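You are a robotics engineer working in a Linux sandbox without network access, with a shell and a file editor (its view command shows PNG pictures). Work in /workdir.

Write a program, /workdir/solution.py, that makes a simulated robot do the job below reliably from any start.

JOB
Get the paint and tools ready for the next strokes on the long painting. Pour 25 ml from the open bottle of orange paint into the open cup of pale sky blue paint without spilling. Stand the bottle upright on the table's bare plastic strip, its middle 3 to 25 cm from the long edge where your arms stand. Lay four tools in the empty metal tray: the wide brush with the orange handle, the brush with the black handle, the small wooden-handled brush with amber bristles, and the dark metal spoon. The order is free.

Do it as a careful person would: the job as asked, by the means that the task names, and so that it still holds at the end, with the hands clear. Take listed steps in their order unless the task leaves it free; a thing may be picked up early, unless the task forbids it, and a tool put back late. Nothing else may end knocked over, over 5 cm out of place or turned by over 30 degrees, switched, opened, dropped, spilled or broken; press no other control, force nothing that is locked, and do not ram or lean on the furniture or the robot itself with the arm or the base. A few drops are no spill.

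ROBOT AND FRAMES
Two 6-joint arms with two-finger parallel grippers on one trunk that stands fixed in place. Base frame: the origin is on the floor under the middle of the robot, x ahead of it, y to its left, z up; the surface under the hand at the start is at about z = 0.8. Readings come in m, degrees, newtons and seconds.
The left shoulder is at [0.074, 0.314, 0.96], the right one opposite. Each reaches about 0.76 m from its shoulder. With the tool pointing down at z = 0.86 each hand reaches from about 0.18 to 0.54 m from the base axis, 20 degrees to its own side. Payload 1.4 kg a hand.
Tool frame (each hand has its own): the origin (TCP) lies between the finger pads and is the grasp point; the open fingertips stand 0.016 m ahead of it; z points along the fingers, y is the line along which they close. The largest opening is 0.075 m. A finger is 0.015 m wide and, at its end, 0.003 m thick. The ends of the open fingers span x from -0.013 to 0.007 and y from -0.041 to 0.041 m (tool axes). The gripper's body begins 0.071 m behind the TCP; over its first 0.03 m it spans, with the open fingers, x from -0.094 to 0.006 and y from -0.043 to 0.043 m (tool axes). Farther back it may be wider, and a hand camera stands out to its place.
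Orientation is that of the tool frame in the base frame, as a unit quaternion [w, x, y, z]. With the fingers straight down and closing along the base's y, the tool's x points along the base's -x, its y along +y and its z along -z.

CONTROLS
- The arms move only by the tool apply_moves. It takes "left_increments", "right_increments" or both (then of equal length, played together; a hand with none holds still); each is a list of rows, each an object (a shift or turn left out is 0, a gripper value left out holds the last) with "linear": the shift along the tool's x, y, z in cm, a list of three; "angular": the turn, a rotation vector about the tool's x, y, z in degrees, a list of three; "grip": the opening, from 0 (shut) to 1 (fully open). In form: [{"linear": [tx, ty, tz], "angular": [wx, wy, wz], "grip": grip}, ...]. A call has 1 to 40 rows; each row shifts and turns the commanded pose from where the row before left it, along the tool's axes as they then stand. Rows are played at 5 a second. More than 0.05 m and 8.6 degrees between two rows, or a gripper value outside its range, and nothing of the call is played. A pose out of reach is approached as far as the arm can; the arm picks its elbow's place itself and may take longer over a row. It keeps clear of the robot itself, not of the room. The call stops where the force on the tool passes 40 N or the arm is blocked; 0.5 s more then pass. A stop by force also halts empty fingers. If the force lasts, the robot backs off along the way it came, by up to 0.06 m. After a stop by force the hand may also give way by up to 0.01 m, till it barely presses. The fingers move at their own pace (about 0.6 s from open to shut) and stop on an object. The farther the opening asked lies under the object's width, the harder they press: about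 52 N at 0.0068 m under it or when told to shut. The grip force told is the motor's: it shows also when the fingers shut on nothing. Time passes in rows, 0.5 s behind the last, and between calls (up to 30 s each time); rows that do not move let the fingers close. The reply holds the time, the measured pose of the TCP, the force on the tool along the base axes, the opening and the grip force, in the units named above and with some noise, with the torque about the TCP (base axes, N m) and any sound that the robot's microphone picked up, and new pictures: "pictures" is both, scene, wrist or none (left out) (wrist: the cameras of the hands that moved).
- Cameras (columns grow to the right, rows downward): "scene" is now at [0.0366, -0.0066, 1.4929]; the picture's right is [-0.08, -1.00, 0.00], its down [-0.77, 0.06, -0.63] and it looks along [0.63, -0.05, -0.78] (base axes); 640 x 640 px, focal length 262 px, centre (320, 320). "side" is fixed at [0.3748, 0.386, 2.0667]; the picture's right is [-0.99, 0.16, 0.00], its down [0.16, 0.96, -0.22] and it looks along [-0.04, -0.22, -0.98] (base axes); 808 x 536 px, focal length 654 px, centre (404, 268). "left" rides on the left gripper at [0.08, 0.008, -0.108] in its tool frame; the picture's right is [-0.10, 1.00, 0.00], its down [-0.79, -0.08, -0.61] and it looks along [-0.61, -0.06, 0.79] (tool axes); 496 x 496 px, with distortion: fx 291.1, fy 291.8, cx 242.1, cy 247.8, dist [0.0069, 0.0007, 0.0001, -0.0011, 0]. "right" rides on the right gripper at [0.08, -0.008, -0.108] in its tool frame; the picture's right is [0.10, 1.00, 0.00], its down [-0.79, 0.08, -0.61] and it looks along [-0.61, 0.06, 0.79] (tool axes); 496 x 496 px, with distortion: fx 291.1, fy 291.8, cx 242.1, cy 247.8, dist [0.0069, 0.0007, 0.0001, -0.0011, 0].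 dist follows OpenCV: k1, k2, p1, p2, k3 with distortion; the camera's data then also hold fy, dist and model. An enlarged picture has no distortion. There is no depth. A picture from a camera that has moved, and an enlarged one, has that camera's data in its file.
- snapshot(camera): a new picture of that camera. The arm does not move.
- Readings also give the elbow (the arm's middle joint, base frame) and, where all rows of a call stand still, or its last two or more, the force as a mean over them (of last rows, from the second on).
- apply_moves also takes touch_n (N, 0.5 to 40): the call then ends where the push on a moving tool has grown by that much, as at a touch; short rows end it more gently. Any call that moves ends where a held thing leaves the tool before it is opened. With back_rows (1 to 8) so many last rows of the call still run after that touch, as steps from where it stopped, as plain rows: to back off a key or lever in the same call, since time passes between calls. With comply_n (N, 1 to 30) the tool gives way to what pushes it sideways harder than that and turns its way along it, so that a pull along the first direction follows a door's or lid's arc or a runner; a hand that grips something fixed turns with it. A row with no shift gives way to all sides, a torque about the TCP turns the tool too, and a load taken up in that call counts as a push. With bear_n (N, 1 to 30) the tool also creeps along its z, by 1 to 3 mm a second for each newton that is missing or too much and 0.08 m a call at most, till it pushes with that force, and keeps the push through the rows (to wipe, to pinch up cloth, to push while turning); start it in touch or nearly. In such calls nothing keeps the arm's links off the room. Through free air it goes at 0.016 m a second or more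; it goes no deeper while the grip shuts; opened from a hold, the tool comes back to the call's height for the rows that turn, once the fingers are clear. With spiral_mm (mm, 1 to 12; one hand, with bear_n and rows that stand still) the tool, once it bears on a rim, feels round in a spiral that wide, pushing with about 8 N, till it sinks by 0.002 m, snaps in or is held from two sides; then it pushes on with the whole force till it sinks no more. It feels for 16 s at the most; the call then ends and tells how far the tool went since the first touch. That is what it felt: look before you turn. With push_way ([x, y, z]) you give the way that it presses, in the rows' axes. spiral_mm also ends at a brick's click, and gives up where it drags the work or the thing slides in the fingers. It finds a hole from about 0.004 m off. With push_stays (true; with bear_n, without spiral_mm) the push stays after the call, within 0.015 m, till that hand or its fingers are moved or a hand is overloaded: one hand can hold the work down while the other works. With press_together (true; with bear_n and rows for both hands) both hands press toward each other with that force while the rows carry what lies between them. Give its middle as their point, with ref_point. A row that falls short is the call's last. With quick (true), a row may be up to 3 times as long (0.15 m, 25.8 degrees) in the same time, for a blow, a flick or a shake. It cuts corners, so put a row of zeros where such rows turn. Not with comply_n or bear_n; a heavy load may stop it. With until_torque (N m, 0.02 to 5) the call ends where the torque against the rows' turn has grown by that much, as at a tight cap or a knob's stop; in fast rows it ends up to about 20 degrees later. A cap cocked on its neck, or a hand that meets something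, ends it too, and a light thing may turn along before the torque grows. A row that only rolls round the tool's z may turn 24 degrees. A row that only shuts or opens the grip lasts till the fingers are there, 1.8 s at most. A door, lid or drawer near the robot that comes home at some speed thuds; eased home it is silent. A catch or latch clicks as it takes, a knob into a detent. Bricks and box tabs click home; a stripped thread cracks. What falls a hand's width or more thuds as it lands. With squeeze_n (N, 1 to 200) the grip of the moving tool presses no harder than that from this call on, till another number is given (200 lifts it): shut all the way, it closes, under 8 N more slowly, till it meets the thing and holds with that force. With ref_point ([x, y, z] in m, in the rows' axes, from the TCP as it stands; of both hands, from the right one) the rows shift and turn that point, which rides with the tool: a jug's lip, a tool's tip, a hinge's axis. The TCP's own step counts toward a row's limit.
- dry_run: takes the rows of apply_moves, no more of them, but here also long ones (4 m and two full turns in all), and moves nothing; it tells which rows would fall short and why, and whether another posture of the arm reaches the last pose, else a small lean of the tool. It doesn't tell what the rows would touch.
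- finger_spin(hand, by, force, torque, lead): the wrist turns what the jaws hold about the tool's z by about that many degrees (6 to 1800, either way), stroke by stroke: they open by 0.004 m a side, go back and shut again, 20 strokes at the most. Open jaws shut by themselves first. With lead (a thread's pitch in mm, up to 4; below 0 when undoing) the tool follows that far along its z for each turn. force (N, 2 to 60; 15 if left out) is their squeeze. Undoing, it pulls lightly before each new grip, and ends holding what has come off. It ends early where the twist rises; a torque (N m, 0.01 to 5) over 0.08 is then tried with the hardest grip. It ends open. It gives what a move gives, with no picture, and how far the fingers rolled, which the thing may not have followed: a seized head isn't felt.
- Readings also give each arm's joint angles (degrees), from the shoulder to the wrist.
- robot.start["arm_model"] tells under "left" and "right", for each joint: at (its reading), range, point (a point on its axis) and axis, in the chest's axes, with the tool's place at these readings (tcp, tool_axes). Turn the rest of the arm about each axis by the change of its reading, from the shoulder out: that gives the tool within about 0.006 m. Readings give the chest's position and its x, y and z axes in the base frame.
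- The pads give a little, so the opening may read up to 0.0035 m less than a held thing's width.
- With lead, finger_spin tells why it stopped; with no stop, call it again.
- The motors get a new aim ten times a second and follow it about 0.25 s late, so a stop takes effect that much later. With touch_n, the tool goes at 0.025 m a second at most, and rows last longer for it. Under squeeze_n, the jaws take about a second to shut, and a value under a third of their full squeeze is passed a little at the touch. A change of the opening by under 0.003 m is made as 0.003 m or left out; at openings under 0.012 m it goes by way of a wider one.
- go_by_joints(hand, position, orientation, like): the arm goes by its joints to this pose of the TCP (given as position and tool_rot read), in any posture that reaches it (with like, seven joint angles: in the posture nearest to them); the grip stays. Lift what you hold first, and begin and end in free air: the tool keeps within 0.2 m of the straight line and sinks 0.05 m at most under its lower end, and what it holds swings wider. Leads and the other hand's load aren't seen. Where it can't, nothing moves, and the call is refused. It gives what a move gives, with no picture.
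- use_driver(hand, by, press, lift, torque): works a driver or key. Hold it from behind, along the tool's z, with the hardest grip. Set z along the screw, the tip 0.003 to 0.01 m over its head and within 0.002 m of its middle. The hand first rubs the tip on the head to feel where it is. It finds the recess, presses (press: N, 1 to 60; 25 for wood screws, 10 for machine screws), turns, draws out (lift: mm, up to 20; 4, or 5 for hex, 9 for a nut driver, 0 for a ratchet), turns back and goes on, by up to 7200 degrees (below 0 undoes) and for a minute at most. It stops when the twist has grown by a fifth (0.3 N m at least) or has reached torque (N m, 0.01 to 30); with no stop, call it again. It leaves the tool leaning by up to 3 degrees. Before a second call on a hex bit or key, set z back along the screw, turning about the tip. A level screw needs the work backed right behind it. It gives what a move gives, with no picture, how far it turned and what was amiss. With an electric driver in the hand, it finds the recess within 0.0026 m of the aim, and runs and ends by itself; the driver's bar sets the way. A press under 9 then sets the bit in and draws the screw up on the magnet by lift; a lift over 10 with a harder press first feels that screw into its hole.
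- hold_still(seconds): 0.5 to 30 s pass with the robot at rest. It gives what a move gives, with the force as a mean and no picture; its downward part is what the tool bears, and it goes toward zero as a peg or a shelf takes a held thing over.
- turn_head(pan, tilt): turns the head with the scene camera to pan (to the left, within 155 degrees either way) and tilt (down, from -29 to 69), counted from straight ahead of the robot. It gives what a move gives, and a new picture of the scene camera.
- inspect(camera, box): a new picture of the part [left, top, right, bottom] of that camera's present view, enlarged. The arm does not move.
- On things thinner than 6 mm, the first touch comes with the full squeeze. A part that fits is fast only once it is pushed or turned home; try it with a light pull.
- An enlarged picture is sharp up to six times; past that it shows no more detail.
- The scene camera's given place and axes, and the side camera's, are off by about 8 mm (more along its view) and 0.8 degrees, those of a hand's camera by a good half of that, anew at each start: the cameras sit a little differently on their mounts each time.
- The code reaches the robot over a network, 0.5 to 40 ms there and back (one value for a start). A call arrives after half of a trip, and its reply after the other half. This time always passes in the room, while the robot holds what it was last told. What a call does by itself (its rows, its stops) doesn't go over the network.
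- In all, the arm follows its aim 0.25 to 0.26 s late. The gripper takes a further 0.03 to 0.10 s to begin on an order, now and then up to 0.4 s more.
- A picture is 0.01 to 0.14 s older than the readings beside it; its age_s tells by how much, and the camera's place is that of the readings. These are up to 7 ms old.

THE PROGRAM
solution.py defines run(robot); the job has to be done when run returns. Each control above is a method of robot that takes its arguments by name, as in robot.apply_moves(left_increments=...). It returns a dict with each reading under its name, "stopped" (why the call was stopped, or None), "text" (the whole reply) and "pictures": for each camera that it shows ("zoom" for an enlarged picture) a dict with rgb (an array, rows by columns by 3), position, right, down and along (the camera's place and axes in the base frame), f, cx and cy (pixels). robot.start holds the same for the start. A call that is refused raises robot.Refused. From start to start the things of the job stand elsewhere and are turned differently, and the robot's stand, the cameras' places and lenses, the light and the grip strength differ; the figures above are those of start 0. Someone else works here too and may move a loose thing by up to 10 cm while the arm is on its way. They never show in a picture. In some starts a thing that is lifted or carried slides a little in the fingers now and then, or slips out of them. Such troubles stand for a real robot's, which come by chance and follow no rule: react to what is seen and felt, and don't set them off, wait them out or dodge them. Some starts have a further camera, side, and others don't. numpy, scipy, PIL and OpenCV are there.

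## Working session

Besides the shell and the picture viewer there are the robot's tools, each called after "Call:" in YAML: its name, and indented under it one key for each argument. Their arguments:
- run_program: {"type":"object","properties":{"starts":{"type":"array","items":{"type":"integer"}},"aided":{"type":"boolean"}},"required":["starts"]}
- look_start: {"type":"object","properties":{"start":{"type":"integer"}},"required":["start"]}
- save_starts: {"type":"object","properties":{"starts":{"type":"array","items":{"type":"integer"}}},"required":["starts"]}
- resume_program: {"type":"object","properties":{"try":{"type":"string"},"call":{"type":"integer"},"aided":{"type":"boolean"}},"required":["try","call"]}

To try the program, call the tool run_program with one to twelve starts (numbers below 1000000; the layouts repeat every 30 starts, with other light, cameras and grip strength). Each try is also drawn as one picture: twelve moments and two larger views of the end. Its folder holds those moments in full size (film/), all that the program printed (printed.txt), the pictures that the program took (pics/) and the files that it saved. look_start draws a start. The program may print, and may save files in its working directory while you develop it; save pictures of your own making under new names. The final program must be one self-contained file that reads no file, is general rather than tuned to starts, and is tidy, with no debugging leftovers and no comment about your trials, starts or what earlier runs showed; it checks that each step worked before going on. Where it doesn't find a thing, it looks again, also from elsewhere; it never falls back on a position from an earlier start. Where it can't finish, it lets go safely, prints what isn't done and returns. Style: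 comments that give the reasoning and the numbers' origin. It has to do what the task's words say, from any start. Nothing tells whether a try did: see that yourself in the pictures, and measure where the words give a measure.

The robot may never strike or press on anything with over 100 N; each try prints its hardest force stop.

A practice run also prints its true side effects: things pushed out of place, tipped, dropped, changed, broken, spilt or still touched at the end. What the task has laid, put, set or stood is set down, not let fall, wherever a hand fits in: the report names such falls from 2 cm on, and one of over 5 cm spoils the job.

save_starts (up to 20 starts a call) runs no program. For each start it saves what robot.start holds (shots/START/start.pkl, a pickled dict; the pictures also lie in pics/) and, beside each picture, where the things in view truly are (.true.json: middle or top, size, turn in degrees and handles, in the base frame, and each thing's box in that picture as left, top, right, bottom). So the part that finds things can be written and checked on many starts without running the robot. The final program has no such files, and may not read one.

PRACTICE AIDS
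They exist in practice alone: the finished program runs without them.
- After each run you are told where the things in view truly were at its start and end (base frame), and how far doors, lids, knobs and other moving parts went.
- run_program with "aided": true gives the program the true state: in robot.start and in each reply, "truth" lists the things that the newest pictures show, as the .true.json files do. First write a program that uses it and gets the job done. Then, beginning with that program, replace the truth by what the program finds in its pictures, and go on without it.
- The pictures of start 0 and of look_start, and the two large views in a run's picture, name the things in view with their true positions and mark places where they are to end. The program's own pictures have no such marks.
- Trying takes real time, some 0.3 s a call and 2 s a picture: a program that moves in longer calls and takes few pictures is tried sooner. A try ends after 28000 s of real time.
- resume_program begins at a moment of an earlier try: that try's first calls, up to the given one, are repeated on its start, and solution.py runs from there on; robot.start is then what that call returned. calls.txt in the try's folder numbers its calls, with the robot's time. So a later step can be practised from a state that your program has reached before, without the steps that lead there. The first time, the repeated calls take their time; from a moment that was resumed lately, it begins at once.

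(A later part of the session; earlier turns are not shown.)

```bash
cd /workdir && ls && wc -l src/*.py && cat src/a_geom.py src/b_hand.py
```

```text
build
dev
m1.png
mont.py
pics
py
runs
shots
solution.py
src
start0
tab.py
  102 src/a_geom.py
  102 src/b_hand.py
   90 src/c_view.py
  287 src/d_things.py
  146 src/dd_gauge.py
  269 src/e_plan.py
  170 src/f_bench.py
  115 src/g_tools.py
  229 src/h_bottle.py
   65 src/i_run.py
 1575 total
"""Pours 25 ml of orange paint into the sky blue cup, stands the bottle on the strip and lays four tools in the tray.

The head camera finds the things by their shapes and colours; a hand's own camera then guides that
hand to what it takes.  The left hand pours while the right hand's camera reads the level in the
cup.  After each step the table is looked over again, and what is still undone is planned anew.
"""
import itertools
import math
from collections import defaultdict, namedtuple

import cv2
import numpy as np
from scipy.optimize import least_squares, minimize
from scipy.spatial.transform import Rotation

# ---------------------------------------------------------------- geometry
TABLE = 0.8                         # height of the table top (task text)
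UP = np.array([0.0, 0.0, 1.0])


def rot(axis, deg):
    axis = np.asarray(axis, float)
    return Rotation.from_rotvec(axis / np.linalg.norm(axis) * math.radians(deg)).as_matrix()


def turn_of(R):
    """Rotation vector of R in degrees."""
    return np.degrees(Rotation.from_matrix(R).as_rotvec())


def turned(vector):
    return Rotation.from_rotvec(np.radians(vector)).as_matrix()


def heading(deg):
    return np.array([math.cos(math.radians(deg)), math.sin(math.radians(deg)), 0.0])


def bearing(v):
    return math.degrees(math.atan2(v[1], v[0]))


def wrap(deg, period=360):
    return (deg + period / 2) % period - period / 2


def at(xy, z):
    return np.array([xy[0], xy[1], z])


def tool_axes(yaw, lean):
    """Fingers closing level; lean 0 points down, lean 90 points along the heading yaw."""
    c, s, e = math.cos(math.radians(lean)), math.sin(math.radians(lean)), heading(yaw)
    return np.column_stack([-c * e - s * UP, heading(yaw + 90), s * e - c * UP])


# ---------------------------------------------------------------- the arm
# Link lengths and ranges are those of robot.start["arm_model"].  Joints here:
# swing, shoulder, elbow (0 = stretched), wrist pitch, wrist swing, roll.
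UPPER, FORE, WRIST, SHOULDER = 0.264, 0.2523, 0.074, 0.02
OPEN = 0.075                        # the fingers' largest opening
WRIST_TO_TCP = np.array([0.0437, 0.0, 0.1666])
LOW = np.array([-148, -88, 0, -74.2, -88, -118])
HIGH = np.array([148, 118, 158, 101.7, 88, 118])


def arm_base(side):
    return np.array([0.06, 0.3 * side, 0.96])


def joints_for(p, R, side):
    """Joint angles that give the TCP pose (p, R), or None if it is too far."""
    d = p - R @ WRIST_TO_TCP - arm_base(side)
    swing = bearing(d)
    e, n, z = heading(swing), heading(swing + 90), R[:, 2]
    pitch = math.atan2(-z[2], z @ e)
    x0 = -e * math.sin(pitch) - UP * math.cos(pitch)
    y0 = n * math.sqrt(max(0.0, 1 - (z @ n) ** 2)) - (e * math.cos(pitch) - UP * math.sin(pitch)) * (z @ n)
    r, h = d @ e - SHOULDER - WRIST * math.cos(pitch), d[2] + WRIST * math.sin(pitch)
    far = math.hypot(r, h)
    if not 0.05 < far < UPPER + FORE:
        return None
    shoulder = math.pi / 2 - math.atan2(h, r) - math.acos((UPPER**2 + far**2 - FORE**2) / (2 * UPPER * far))
    elbow = math.pi - math.acos((UPPER**2 + FORE**2 - far**2) / (2 * UPPER * FORE))
    rest = [shoulder, elbow, pitch + math.pi / 2 - shoulder - elbow,
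            math.asin(max(-1.0, min(1.0, z @ n))), math.atan2(R[:, 0] @ y0, R[:, 0] @ x0)]
    return np.array([swing, *np.degrees(rest)])


def pose_for(q, side):
    """The TCP pose at the joint angles q."""
    e, n = heading(q[0]), heading(q[0] + 90)
    shoulder, elbow, wrist, out, roll = np.radians(q[1:])
    pitch = shoulder + elbow + wrist - math.pi / 2
    a = e * math.cos(pitch) - UP * math.sin(pitch)
    z, y0 = a * math.cos(out) + n * math.sin(out), n * math.cos(out) - a * math.sin(out)
    x0 = -e * math.sin(pitch) - UP * math.cos(pitch)
    c, s = math.cos(roll), math.sin(roll)
    R = np.column_stack([x0 * c + y0 * s, y0 * c - x0 * s, z])
    r = SHOULDER + UPPER * math.sin(shoulder) + FORE * math.sin(shoulder + elbow)
    h = UPPER * math.cos(shoulder) + FORE * math.cos(shoulder + elbow)
    return arm_base(side) + r * e + h * UP + WRIST * a + R @ WRIST_TO_TCP, R


def straight(start, end, step, turn):
    """Poses on the straight way to end, at most step metres and turn degrees apart."""
    shift, spin = end[0] - start[0], turn_of(end[1] @ start[1].T)
    n = max(1, math.ceil(np.linalg.norm(shift) / step), math.ceil(np.linalg.norm(spin) / turn))
    return [(start[0] + shift * k / n, turned(spin * k / n) @ start[1]) for k in range(1, n + 1)]


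class Setback(Exception):
    """A step didn't work out; the job looks again and goes on from what it sees."""


class Hand:
    """One arm.  Its soft joints sag, so each goal is sent with a bias that the readings teach."""

    def __init__(self, robot, name):
        self.robot, self.name, self.side = robot, name, 1 if name == "left" else -1
        self.read(robot.start)
        self.goal = self.sent = (self.p, self.R)
        self.bias, self.bias_turn = np.zeros(3), np.zeros(3)
        self.way_out = None                   # the pose to go straight back to, while it works close to a thing
        self.offset = np.zeros(3)             # where its own camera finds a thing, less where the head camera does
        self.mount = np.zeros(3), 0.5         # its camera's shift from the stated place, and how sure that is

    def read(self, reply):
        w, x, y, z = reply[self.name + "_tool_rot"]
        self.p, self.R = np.array(reply[self.name + "_position"]), Rotation.from_quat([x, y, z, w]).as_matrix()
        self.width, self.time = reply[self.name + "_grip_width"], reply["time"]

    def comfort(self, p, R, rise):
        """Degrees left to the joints' stops at this pose (in the head camera's places) and so far above it.

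        It also counts the reach that is left and the room to the robot's body, 2 mm as one degree.
        """
        least = gaps(HAND @ R.T + p + self.offset, BODY).min() / 0.002
        for q in (joints_for(p + self.offset + up * UP, R, self.side) for up in (0, rise)):
            if q is None:
                return -99.0
            reach = (UPPER + FORE) * (1 - math.cos(math.radians(q[2] / 2)))
            least = min(least, (q - LOW).min(), (HIGH - q).min(), reach / 0.002)
        return least

    def play(self, goals, opening=None, **options):
        """One row for each goal.  A stop by force, a thing that slips out or a pose out of reach is a Setback."""
        rows = []
        for self.goal in goals:
            biased = self.goal[0] + self.bias, turned(self.bias_turn) @ self.goal[1]
            for p, R in straight(self.sent, biased, 0.048, 8.4):      # within the robot's limits for a row
                rows.append({"linear": (100 * self.sent[1].T @ (p - self.sent[0])).tolist(),
                             "angular": turn_of(self.sent[1].T @ R).tolist()})
                if opening is not None:
                    rows[-1]["grip"] = float(np.clip(opening / OPEN, 0, 1))
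                self.sent = (p, R)
        for first in range(0, len(rows), 40):
            reply = self.robot.apply_moves(**{self.name + "_increments": rows[first:first + 40]}, **options)
            self.read(reply)
            stopped = reply["stopped"] or next((key for key in reply if "out of reach" in key), None)
            if stopped:                       # the robot now counts from where the tool stands
                self.goal = self.sent = (self.p, self.R)
                self.bias, self.bias_turn = np.zeros(3), np.zeros(3)
                raise Setback(f"{self.name} hand: {stopped}")

    def move(self, p, R=None, step=0.02, turn=5.0, **options):
        self.play(straight(self.goal, (p, self.goal[1] if R is None else R), step, turn), **options)

    def settle(self, within=0.002):
        """Works off what the readings show of sag and friction."""
        for _ in range(3):
            off, off_turn = self.goal[0] - self.p, turn_of(self.goal[1] @ self.R.T)
            if np.linalg.norm(off) < within and np.linalg.norm(off_turn) < 1.5:
                break
            self.bias = self.bias + 0.85 * np.clip(off, -0.025, 0.025)
            self.bias_turn = self.bias_turn + 0.6 * np.clip(off_turn, -6, 6)
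            self.play([self.goal])

    def grip(self, opening, **options):
        self.play([self.goal], opening=opening, **options)

    def touch_down(self, height):
        """Down to about this height, until the readings stop following: the force reading is too rough to feel a touch.

        The arm is softer the farther it reaches.  The lag allowed here is more than its joints'
        friction holds in free air, and presses with some 5 N; most of that is then taken back.
        """
        allowed = 0.004 + 0.045 * math.dist(self.p[:2], arm_base(self.side)[:2])**2
        self.move(self.goal[0] - 0.01 * UP)
        least = lag = self.p[2] - self.goal[0][2]
        while lag < least + allowed:
            if self.p[2] < height - 0.035:
                raise Setback(f"the {self.name} hand didn't meet the table")
            if lag < least + 0.002:           # still free: keep it over its aim
                self.bias = self.bias + 0.5 * at(self.goal[0] - self.p, 0)
            self.move(self.goal[0] - 0.004 * UP)
            lag = self.p[2] - self.goal[0][2]
            least = min(least + 0.0003, lag)
        self.move(self.goal[0] + (lag - least - 0.004) * UP)

    def back_out(self):
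        pose, self.way_out = self.way_out, None
        if pose is not None:
            self.move(*pose, step=0.012)
```

```bash
cd /workdir && cat src/c_view.py src/d_things.py
```

```text
# ---------------------------------------------------------------- pictures
def tones(rgb):
    """Log brightness, red over green and green over blue: light and colour cast only add to them."""
    mix = np.array([[0.25, 1.5, 0.0], [0.25, -1.5, 1.5], [0.25, 0.0, -1.5]], np.float32)
    return np.log(np.asarray(rgb, np.float32) + 15) @ mix


def read_at(image, u):
    """The image at the pixels u (any shape, last axis column and row), and which of them lie in it."""
    flat = np.asarray(u, np.float32).reshape(-1, 2)
    padded = np.pad(flat, ((0, -len(flat) % 1024), (0, 0))).reshape(-1, 1024, 2)
    values = cv2.remap(image, padded, None, cv2.INTER_LINEAR, borderMode=cv2.BORDER_REPLICATE)
    values = values.reshape(-1, *image.shape[2:])[:len(flat)].reshape(*np.shape(u)[:-1], *image.shape[2:])
    return values, ((u >= 0) & (u <= np.array(image.shape[1::-1]) - 1)).all(-1)


def corners(low, high):
    return np.array([[x, y, z] for x in (low[0], high[0]) for y in (low[1], high[1]) for z in (low[2], high[2])])


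def grid(*axes):
    return np.stack(np.meshgrid(*axes, indexing="ij"), -1)


def climb(score, start, steps):
    """The local maximum of score near start, and its height."""
    start = np.asarray(start, float)
    simplex = np.vstack([np.zeros(len(start)), np.eye(len(start))])
    best = minimize(lambda x: -score(start + x * steps), simplex[0], method="Nelder-Mead",
                    options={"initial_simplex": simplex, "xatol": 0.02, "fatol": 1e-4, "maxfev": 500})
    return start + best.x * steps, -float(best.fun)


class View:
    """A picture with its camera.  The hand lenses distort by under a pixel, which is left out."""

    def __init__(self, picture):
        self.rgb = np.ascontiguousarray(picture["rgb"])
        self.eye = np.array(picture["position"], float)
        self.axes = np.array([picture["right"], picture["down"], picture["along"]], float)
        self.f, self.centre = float(picture["f"]), np.array([picture["cx"], picture["cy"]], float)
        self.tones = cv2.GaussianBlur(tones(self.rgb), (0, 0), 0.8)
        self.free = np.ones(self.rgb.shape[:2], np.float32)

    def pixel(self, points):
        d = (np.asarray(points) - self.eye) @ self.axes.T
        return self.centre + self.f * d[..., :2] / np.maximum(d[..., 2:], 1e-3)

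    def hide(self, points, margin=12):
        """Leave out the part of the picture that a convex body covers."""
        hull = cv2.convexHull(np.clip(self.pixel(points), -2000, 2000).astype(np.int32))
        cv2.fillConvexPoly(self.free, hull, 0)
        cv2.polylines(self.free, [hull], True, 0, 2 * margin)

    def read(self, points):
        """The tones seen at these points, and a weight that is 0 where they are out of sight."""
        u = self.pixel(points)
        values, inside = read_at(self.tones, u)
        return values, inside * read_at(self.free, u)[0]

    def box(self, points):
        """The part of the picture that holds these points."""
        u, (h, w) = self.pixel(points), self.rgb.shape[:2]
        low, high = np.clip(u.min(0), 0, [w - 24, h - 24]), np.clip(u.max(0), 24, [w, h])
        return [int(v) for v in (*low, *np.maximum(high, low + 24))]


class Mosaic:
    """Several enlarged parts of one camera's view, read like one picture."""

    def __init__(self, views):
        self.views, self.eye = views, views[0].eye

    def read(self, points):
        values, seen = np.zeros(points.shape, np.float32), np.zeros(points.shape[:-1], np.float32)
        for view in self.views:
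            todo = seen == 0
            if todo.any():
                values[todo], seen[todo] = view.read(points[todo])
        return values, seen


def from_above(view, z):
    """The tones on a level plane, rows along XS and columns along YS; unseen cells get the usual tone."""
    fine = [np.repeat(axis, 2) + np.tile([-CELL / 4, CELL / 4], len(axis)) for axis in (XS, YS)]
    values, seen = view.read(grid(*fine, [z])[:, :, 0])
    values[seen < 1] = np.median(values[seen == 1], axis=0)
    return cv2.resize(cv2.GaussianBlur(values, (0, 0), 0.7), (len(YS), len(XS)), interpolation=cv2.INTER_AREA)


# ---------------------------------------------------------------- the things
# All sizes and colours were measured in enlarged pictures.
CELL = 0.004
XS, YS = np.arange(0.17, 0.70, CELL), np.arange(-0.62, 0.66, CELL)      # where the arms can work
STRIP_RGB = (175, 153, 137)


class Tool:
    """A flat thing.  Its axis runs from its middle to its head; the arguments are in mm.

    outline: (place, half width); parts: (where it ends, colour); levels: height of its outline at
    tail and head; holds: places to take it, first a slim one near its centre of weight; lane: its
    place across the tray, such that the gaps between the four come out even; bright: the mix of tones
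    that stands for its brightness.
    """

    def __init__(self, outline, parts, height, levels, holds, lane, bright=(1, 0, 0)):
        self.along, self.half = np.array(outline).T / 1000
        self.ends, self.colours = np.array([p[0] for p in parts]) / 1000, tones([p[1] for p in parts])
        self.height, self.holds, self.lane = height / 1000, np.array(holds) / 1000, lane / 1000
        self.mix = np.float32([bright, (0, 1, 0), (0, 0, 1)]).T
        points = grid(np.arange(-0.13, 0.13, 0.003), np.arange(-0.036, 0.0361, 0.0015)).reshape(-1, 2)
        look, counts = self.paint(points, 0.002)
        level = np.interp(points[counts, 0], self.along[[0, -1]], np.array(levels) / 1000)
        self.points, self.look = np.column_stack([points[counts], level]), look[counts]
        steps = np.linspace(self.along[0] + 0.006, self.along[-1] - 0.012, 14)
        self.beads = np.column_stack([steps, np.interp(steps, self.along, self.half)])

    def width(self, along):
        return 2 * np.interp(along, self.along, self.half)

    def paint(self, points, soft):
        """How it differs from the strip at these points of its own frame, and which lie within 9 mm of it."""
        a, b = points[..., 0], np.abs(points[..., 1])
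        out = np.maximum(b - np.interp(a, self.along, self.half), np.abs(a) - self.along[-1])
        colour = self.colours[np.minimum(np.searchsorted(self.ends, a), len(self.ends) - 1)] - tones(STRIP_RGB)
        return colour @ self.mix * np.clip(0.5 - out / soft, 0, 1)[..., None].astype(np.float32), out < 0.009


TOOLS = {
    "wide brush": Tool([(-118, 4), (-112, 10), (-100, 13), (-80, 13), (-35, 9), (-25, 11), (3, 23), (118, 25)],
                       [(3, (225, 95, 25)), (46, (135, 105, 30)), (92, (180, 130, 65)), (118, (185, 160, 140))],
                       height=18, levels=(9, 9), holds=(-36, -60, 22), lane=21),
    "black brush": Tool([(-104, 4), (-96, 9.5), (5, 9.7), (65, 17), (104, 18)],
                        [(5, (45, 35, 30)), (65, (160, 95, 20)), (104, (135, 75, 40))],
                        height=21, levels=(12, 6), holds=(-12, -38, 18), lane=-30),
    "small brush": Tool([(-82, 4), (-75, 9), (-55, 10.3), (-10, 8), (30, 13), (82, 14)],
                        [(30, (208, 160, 115)), (55, (170, 128, 75)), (82, (170, 90, 50))],
                        height=8, levels=(4, 4), holds=(-8, -35, 20), lane=-66, bright=(0.35, 0, 0)),      # as pale as the strip
    "spoon": Tool([(-77, 2), (-62, 6.3), (-10, 3.5), (17, 2.8), (24, 12), (35, 18), (50, 19), (66, 14), (77, 4)],
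                  [(17, (35, 25, 18)), (77, (50, 36, 24))],
                  height=11, levels=(1, 11), holds=(-12, -36, 6), lane=62, bright=(1.5, 0.5, -2)),      # it glints bronze
}


def placed(points, pose):
    """Points (along, across, up) of a thing on the table in the base frame; pose: one or many (x, y, yaw)."""
    pose = np.asarray(pose, float)[..., None, :]
    c, s, (a, b, up) = np.cos(np.radians(pose[..., 2])), np.sin(np.radians(pose[..., 2])), np.asarray(points).T
    x, y = pose[..., 0] + c * a - s * b, pose[..., 1] + s * a + c * b
    return np.stack([x, y, np.zeros_like(x) + TABLE + up], -1)


def likeness(view, tool, pose, scale=1.0, every=1):
    """1 where the picture shows the tool's pattern at its usual contrast, less where little of it is in sight."""
    values, seen = view.read(placed(tool.points[::every] * scale, pose))
    w = (seen / (seen.sum(-1, keepdims=True) + 1e-6))[..., None]
    a, b = (x - (w * x).sum(-2, keepdims=True) for x in (values @ tool.mix, tool.look[::every]))
    agree = 2 * (w * a * b).sum((-1, -2)) / ((w * (a * a + b * b)).sum((-1, -2)) + 1e-4)
    return agree * np.minimum(1, seen.mean(-1) / 0.4)


def peaks(scores, count, apart):
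    """Indices of the highest places of a map of scores."""
    scores = scores.copy()
    for _ in range(count):
        i, j = np.unravel_index(scores.argmax(), scores.shape)
        scores[max(0, i - apart):i + apart + 1, max(0, j - apart):j + apart + 1] = -np.inf
        yield i, j


def rough_places(table, paint, reach, yaws):
    """The three best (x, y, yaw) of a flat pattern: likeness() at every cell at once, by correlation."""
    layers, squares = cv2.split(table), (table**2).sum(-1)
    offsets, scores = grid(*[np.arange(-round(reach / CELL), round(reach / CELL) + 1) * CELL] * 2), []
    for yaw in yaws:
        look, counts = paint(offsets @ rot(UP, yaw)[:2, :2], 0.007)
        look, w = (look - look[counts].mean(0)) * counts[..., None], counts.astype(np.float32)
        spread = cv2.filter2D(squares, -1, w) - (cv2.filter2D(table, -1, w)**2).sum(-1) / w.sum()
        common = sum(cv2.filter2D(layer, -1, part) for layer, part in zip(layers, cv2.split(look)))
        scores.append(2 * common / (spread + (look**2).sum()))
    which = np.argmax(scores, 0)
    return [np.array([XS[i], YS[j], yaws[which[i, j]]]) for i, j in peaks(np.max(scores, 0), 3, 8)]


def find_tool(view, table, tool, last):
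    """Likely places, each as (pose, likeness); one of them is near last, where it was last known."""
    fits = [climb(lambda x: likeness(view, tool, x), guess, np.array([0.003, 0.003, 3]))
            for guess in rough_places(table @ tool.mix, tool.paint, 0.13, np.arange(-180, 180, 7.5))]
    return fits if last is None else fits + [spot_tool(view, tool, last, 0.02)]


def spot_tool(view, tool, guess, reach, along=0.0):
    """The tool within reach metres of guess, and its likeness.

    A hand's height is some mm off, so the scale is fitted too; the pose is right at the place along.
    """
    shifts = np.linspace(-reach, reach, 2 * round(reach / 0.005) + 1)
    near = guess + grid(shifts, shifts, np.arange(-12, 13, 4)).reshape(-1, 3)
    start = near[likeness(view, tool, near, every=11).argmax()]
    fit, score = climb(lambda x: likeness(view, tool, x[:3], x[3], every=2) - (x[3] - 1)**2, (*start, 1),
                       np.array([0.003, 0.003, 2, 0.03]))
    return np.array([*(fit[:2] + (fit[3] - 1) * along * heading(fit[2])[:2]), fit[2]]), score


TRAY_RIM, TRAY_FLOOR, TRAY_HEIGHT = np.array([0.1525, 0.1075]), np.array([0.133, 0.088]), 0.022


def paint_tray(points, soft):
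    """The tray's walls are a darker band between its floor and the table."""
    out = (np.abs(points) - TRAY_RIM).max(-1)
    band = np.clip(0.5 + (0.008 - np.abs(out + 0.009)) / soft, 0, 1)
    return (band[..., None] * [-0.25, 0, 0]).astype(np.float32), (out > -0.034) & (out < 0.012)


def fit_tray(view, guess, reach):
    """The pose near guess at which most of the rim, a thin bright line, shows, and how much (0 to 1).

    The camera's error makes the tray look up to 7 % too large or small, so opposite sides are
    searched for separately and then paired.
    """
    shifts, best = np.arange(-reach, reach, 0.001), (guess, 0.0)
    apart = np.abs(shifts[:, None] - shifts)
    for yaw in guess[2] + np.arange(-8, 8.1, 0.5):
        middle, score = at(guess, TABLE + TRAY_HEIGHT), 0.0
        for axis in (0, 1):
            out, along = heading(yaw + 90 * axis), heading(yaw + 90 * axis + 90)
            a, b = grid(shifts, np.linspace(-0.7, 0.7, 20) * TRAY_RIM[1 - axis]).transpose(2, 0, 1)[..., None]
            shown = []
            for side in (-1, 1):
                bright = view.read(at(guess, middle[2]) + (a + side * (TRAY_RIM[axis] - 0.002)) * out + b * along)[0][..., 0]
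                ridge = bright - np.maximum(np.roll(bright, 4, 0), np.roll(bright, -4, 0))
                ridge[:4] = ridge[-4:] = 0
                shown.append(np.tanh(ridge.clip(0) / 0.08).mean(1))
            pairs = (shown[0][:, None] + shown[1]) * (apart < 0.14 * TRAY_RIM[axis])
            i, j = next(peaks(pairs, 1, 0))
            middle, score = middle + out * (shifts[i] + shifts[j]) / 2, score + pairs[i, j] / 4
        if score > best[1]:
            best = np.array([*middle[:2], yaw]), score
    return best


def find_tray(view, last):
    """Likely places, each as (pose, how much of the rim shows); the search ends at one that is beyond doubt."""
    table = from_above(view, TABLE + 0.015)
    faint = np.tanh((table - cv2.GaussianBlur(table, (0, 0), 4)) / 0.08) * np.float32([0.15, 0, 0])      # tools would drown it
    guesses, fits = rough_places(faint, paint_tray, 0.2, np.arange(-90, 90, 5.0)), []
    if last is not None:
        guesses = [*(last + grid([0, -0.07, 0.07], [0, -0.07, 0.07], [0]).reshape(-1, 3)), *guesses]
    for guess in guesses:
        fits.append(fit_tray(view, fit_tray(view, guess, 0.055)[0], 0.024))
        if fits[-1][1] > 0.85:
            break
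    return fits


def tray_stays(before, now, pose):
    """Whether a long and a short side of the rim look as they did; the arm may hide the other two."""
    shown = np.zeros((2, 2))
    for axis, side in np.ndindex(2, 2):
        out, along = heading(pose[2] + 90 * axis + 180 * side), heading(pose[2] + 90 * axis + 90)
        a, b = grid(np.arange(-0.016, 0.005, 0.001), np.linspace(-0.8, 0.8, 30)).transpose(2, 0, 1)[..., None]
        points = at(pose, TABLE + TRAY_HEIGHT) + (TRAY_RIM[axis] + a) * out + b * TRAY_RIM[1 - axis] * along
        old, new = (np.diff(view.read(points)[0][..., 0], axis=0) for view in (before, now))
        shown[axis, side] = np.mean(2 * (old * new).sum(0) > 0.6 * (old**2 + new**2).sum(0) + 1e-3)
    return shown.max(1).min() > 0.25


def round_outline(eye, foot, axis, samples):
    """Points on a round thing's outline, and the ways out of it across the view; foot: one or many places.

    samples: rows of height, radius and place round the near half (-1 and 1 are the flanks).
    """
    height, radius, around = samples.T[..., None]
    foot = np.asarray(foot)[..., None, :]
    toward = (eye - foot) @ (np.eye(3) - np.outer(axis, axis))
    far = np.linalg.norm(toward, axis=-1, keepdims=True)
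    angle = around * np.arccos(np.minimum(radius / far, 1))
    out = (toward * np.cos(angle) + np.cross(axis, toward) * np.sin(angle)) / far
    edge = foot + out * radius + height * axis
    ray = (edge - eye) / np.linalg.norm(edge - eye, axis=-1, keepdims=True)
    out -= ray * (out * ray).sum(-1, keepdims=True)
    return edge, out / np.linalg.norm(out, axis=-1, keepdims=True)


class Round:
    """An upright round thing.  body: (height, radius) at the foot and top of its part of one colour,
    in mm; sign: the mix of tones that is about 1 higher on that part than beside it."""

    def __init__(self, body, sign, hue, leeway, radius, height):
        flank = np.linspace(*body, 8)[1:] / 1000
        self.samples = np.array([(*ring, side) for side in (1, -1) for ring in flank]
                                + [(*np.divide(body[0], 1000), around) for around in np.linspace(-0.83, 0.83, 7)])
        self.sign, self.hue, self.leeway = np.array(sign), hue, leeway
        self.radius, self.height = radius / 1000, height / 1000

    def likeness(self, view, foot, gap, axis=UP, strip=None):
        """Contrast along its outline, both flanks and the near half of its foot; foot: one or many places."""
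        edge, out = round_outline(view.eye, foot, axis, self.samples)
        (inner, seen), (outer, also) = view.read(edge - gap * out), view.read(edge + gap * out)
        score = np.tanh((inner - outer) @ self.sign)
        if strip is not None:             # tells it from other things of its shape
            core = view.read(np.asarray(foot)[..., None, :] + self.samples[:4, :1] * axis)[0]
            off = np.median(np.linalg.norm((core - strip)[..., 1:] - self.hue, axis=-1), axis=-1, keepdims=True)
            score = score * np.clip(2 - off / self.leeway, 0, 1)
        return (score * seen * also).sum(-1) / np.maximum((seen * also).sum(-1), 0.6 * len(self.samples))

    def fit(self, view, xy, strip=None):
        for gap in (0.004, 0.001):
            xy, _ = climb(lambda x: self.likeness(view, at(x, TABLE), gap), xy, np.full(2, gap))
        return xy, float(self.likeness(view, at(xy, TABLE), 0.003, strip=strip))

    def find(self, view, strip):
        scores = self.likeness(view, grid(XS, YS, [TABLE])[:, :, 0], 0.004, strip=strip)
        return [self.fit(view, (XS[i], YS[j]), strip) for i, j in peaks(scores, 3, 8)]

    def spot(self, view, foot, axis, spans):
        """Its foot, axis and likeness in one picture; spans: three shifts within which to search.

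        Only the axis' lean across the picture is fitted: its lean in depth hardly shows.
        """
        line, spans = foot - view.eye, np.asarray(spans)
        lengths = np.linalg.norm(spans, axis=1)
        near = grid(*[np.linspace(-1, 1, 2 * math.ceil(length / 0.004) + 1) for length in lengths]).reshape(-1, 3)
        x = (*near[self.likeness(view, foot + near @ spans, 0.004, axis).argmax()], 0)
        for gap in (0.003, 0.001):
            x, _ = climb(lambda x: self.likeness(view, foot + x[:3] @ spans, gap, rot(line, x[3]) @ axis)
                         - 0.02 * (x[:3] @ x[:3] + (x[3] / 6)**2), x, np.array([*(gap / lengths), 2]))
        foot, axis = foot + x[:3] @ spans, rot(line, x[3]) @ axis
        return foot, axis, float(self.likeness(view, foot, 0.003, axis))


BOTTLE = Round([(2, 29), (60, 29.5)], (0, 2.0, 0), hue=(1.05, 0.74), leeway=0.3, radius=30, height=158)
CUP = Round([(2, 24.5), (60, 33)], (7, -1.5, -3), hue=(-0.39, -0.25), leeway=0.08, radius=40, height=94)


def find_edge(table):
    """The x of the table's near edge, where the dark floor ends and the bright strip begins."""
    bright = np.median(table[:, np.abs(YS - 0.08) < 0.35, 0], axis=1)
    rise = bright[3:] - bright[:-3]
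    return XS[rise[XS[:-3] < 0.42].argmax()] + 1.5 * CELL


def find_cap(view, strip):
    """Likely places of the bottle's nozzle cap: a white 40 mm disc, brighter than nearly all around it."""
    level = from_above(view, TABLE + 0.022)
    bright, steps = np.ascontiguousarray(level[..., 0]), []
    for angle in range(0, 360, 24):
        inner, outer = (cv2.warpAffine(bright, np.column_stack([np.eye(2), heading(angle)[:2] * r / CELL]),
                                       bright.shape[::-1], borderMode=cv2.BORDER_REPLICATE) for r in (0.014, 0.025))
        steps.append(inner - outer)
    white = np.linalg.norm((level - strip)[..., 1:] - (-0.11, -0.09), axis=-1) < 0.08
    scores = np.percentile(steps, 25, axis=0) * white
    return [np.array([XS[i], YS[j]]) for i, j in peaks(scores, 4, 8) if scores[i, j] > 0.06]


# A fingertip's outline as its hand's camera sees it: (x, y beyond the pad, z) in the tool frame.
TIP = np.array([(-32, 0, -20), (-19.5, 0, 0), (-7.3, 0, 15), (5.9, 1.1, 16), (5, 5.5, 0), (5, 10.2, -20)]) / 1000


def fit_mount(view, hand):
    """The camera's shift from its stated place (tool axes), by where the two dark fingers show; and how well they do."""
    sides, steps = np.array([(1, 1, 1), (1, -1, 1)])[:, None, None], np.diff(TIP, axis=0)
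    edge = TIP[:-1] + np.linspace(0.1, 0.9, 5)[:, None, None] * steps + (0, hand.width / 2, 0)
    edge = (edge * sides) @ hand.R.T + hand.p
    out = np.cross((steps * sides) @ hand.R.T, edge - view.eye) * sides[..., 1:2]
    out /= np.linalg.norm(out, axis=-1, keepdims=True)

    def contrast(shift, gap):
        points = edge.reshape(-1, 3) - (shift @ hand.R.T)[..., None, :]
        inner, outer = (view.read(points + g * out.reshape(-1, 3))[0][..., 0] for g in (-gap, gap))
        return np.tanh((outer - inner) / 0.5).mean(-1)

    shifts = grid(*[np.linspace(-0.012, 0.012, 17)] * 3).reshape(-1, 3)
    return climb(lambda shift: contrast(shift, 0.0008), shifts[contrast(shifts, 0.001).argmax()], np.full(3, 0.001))
```

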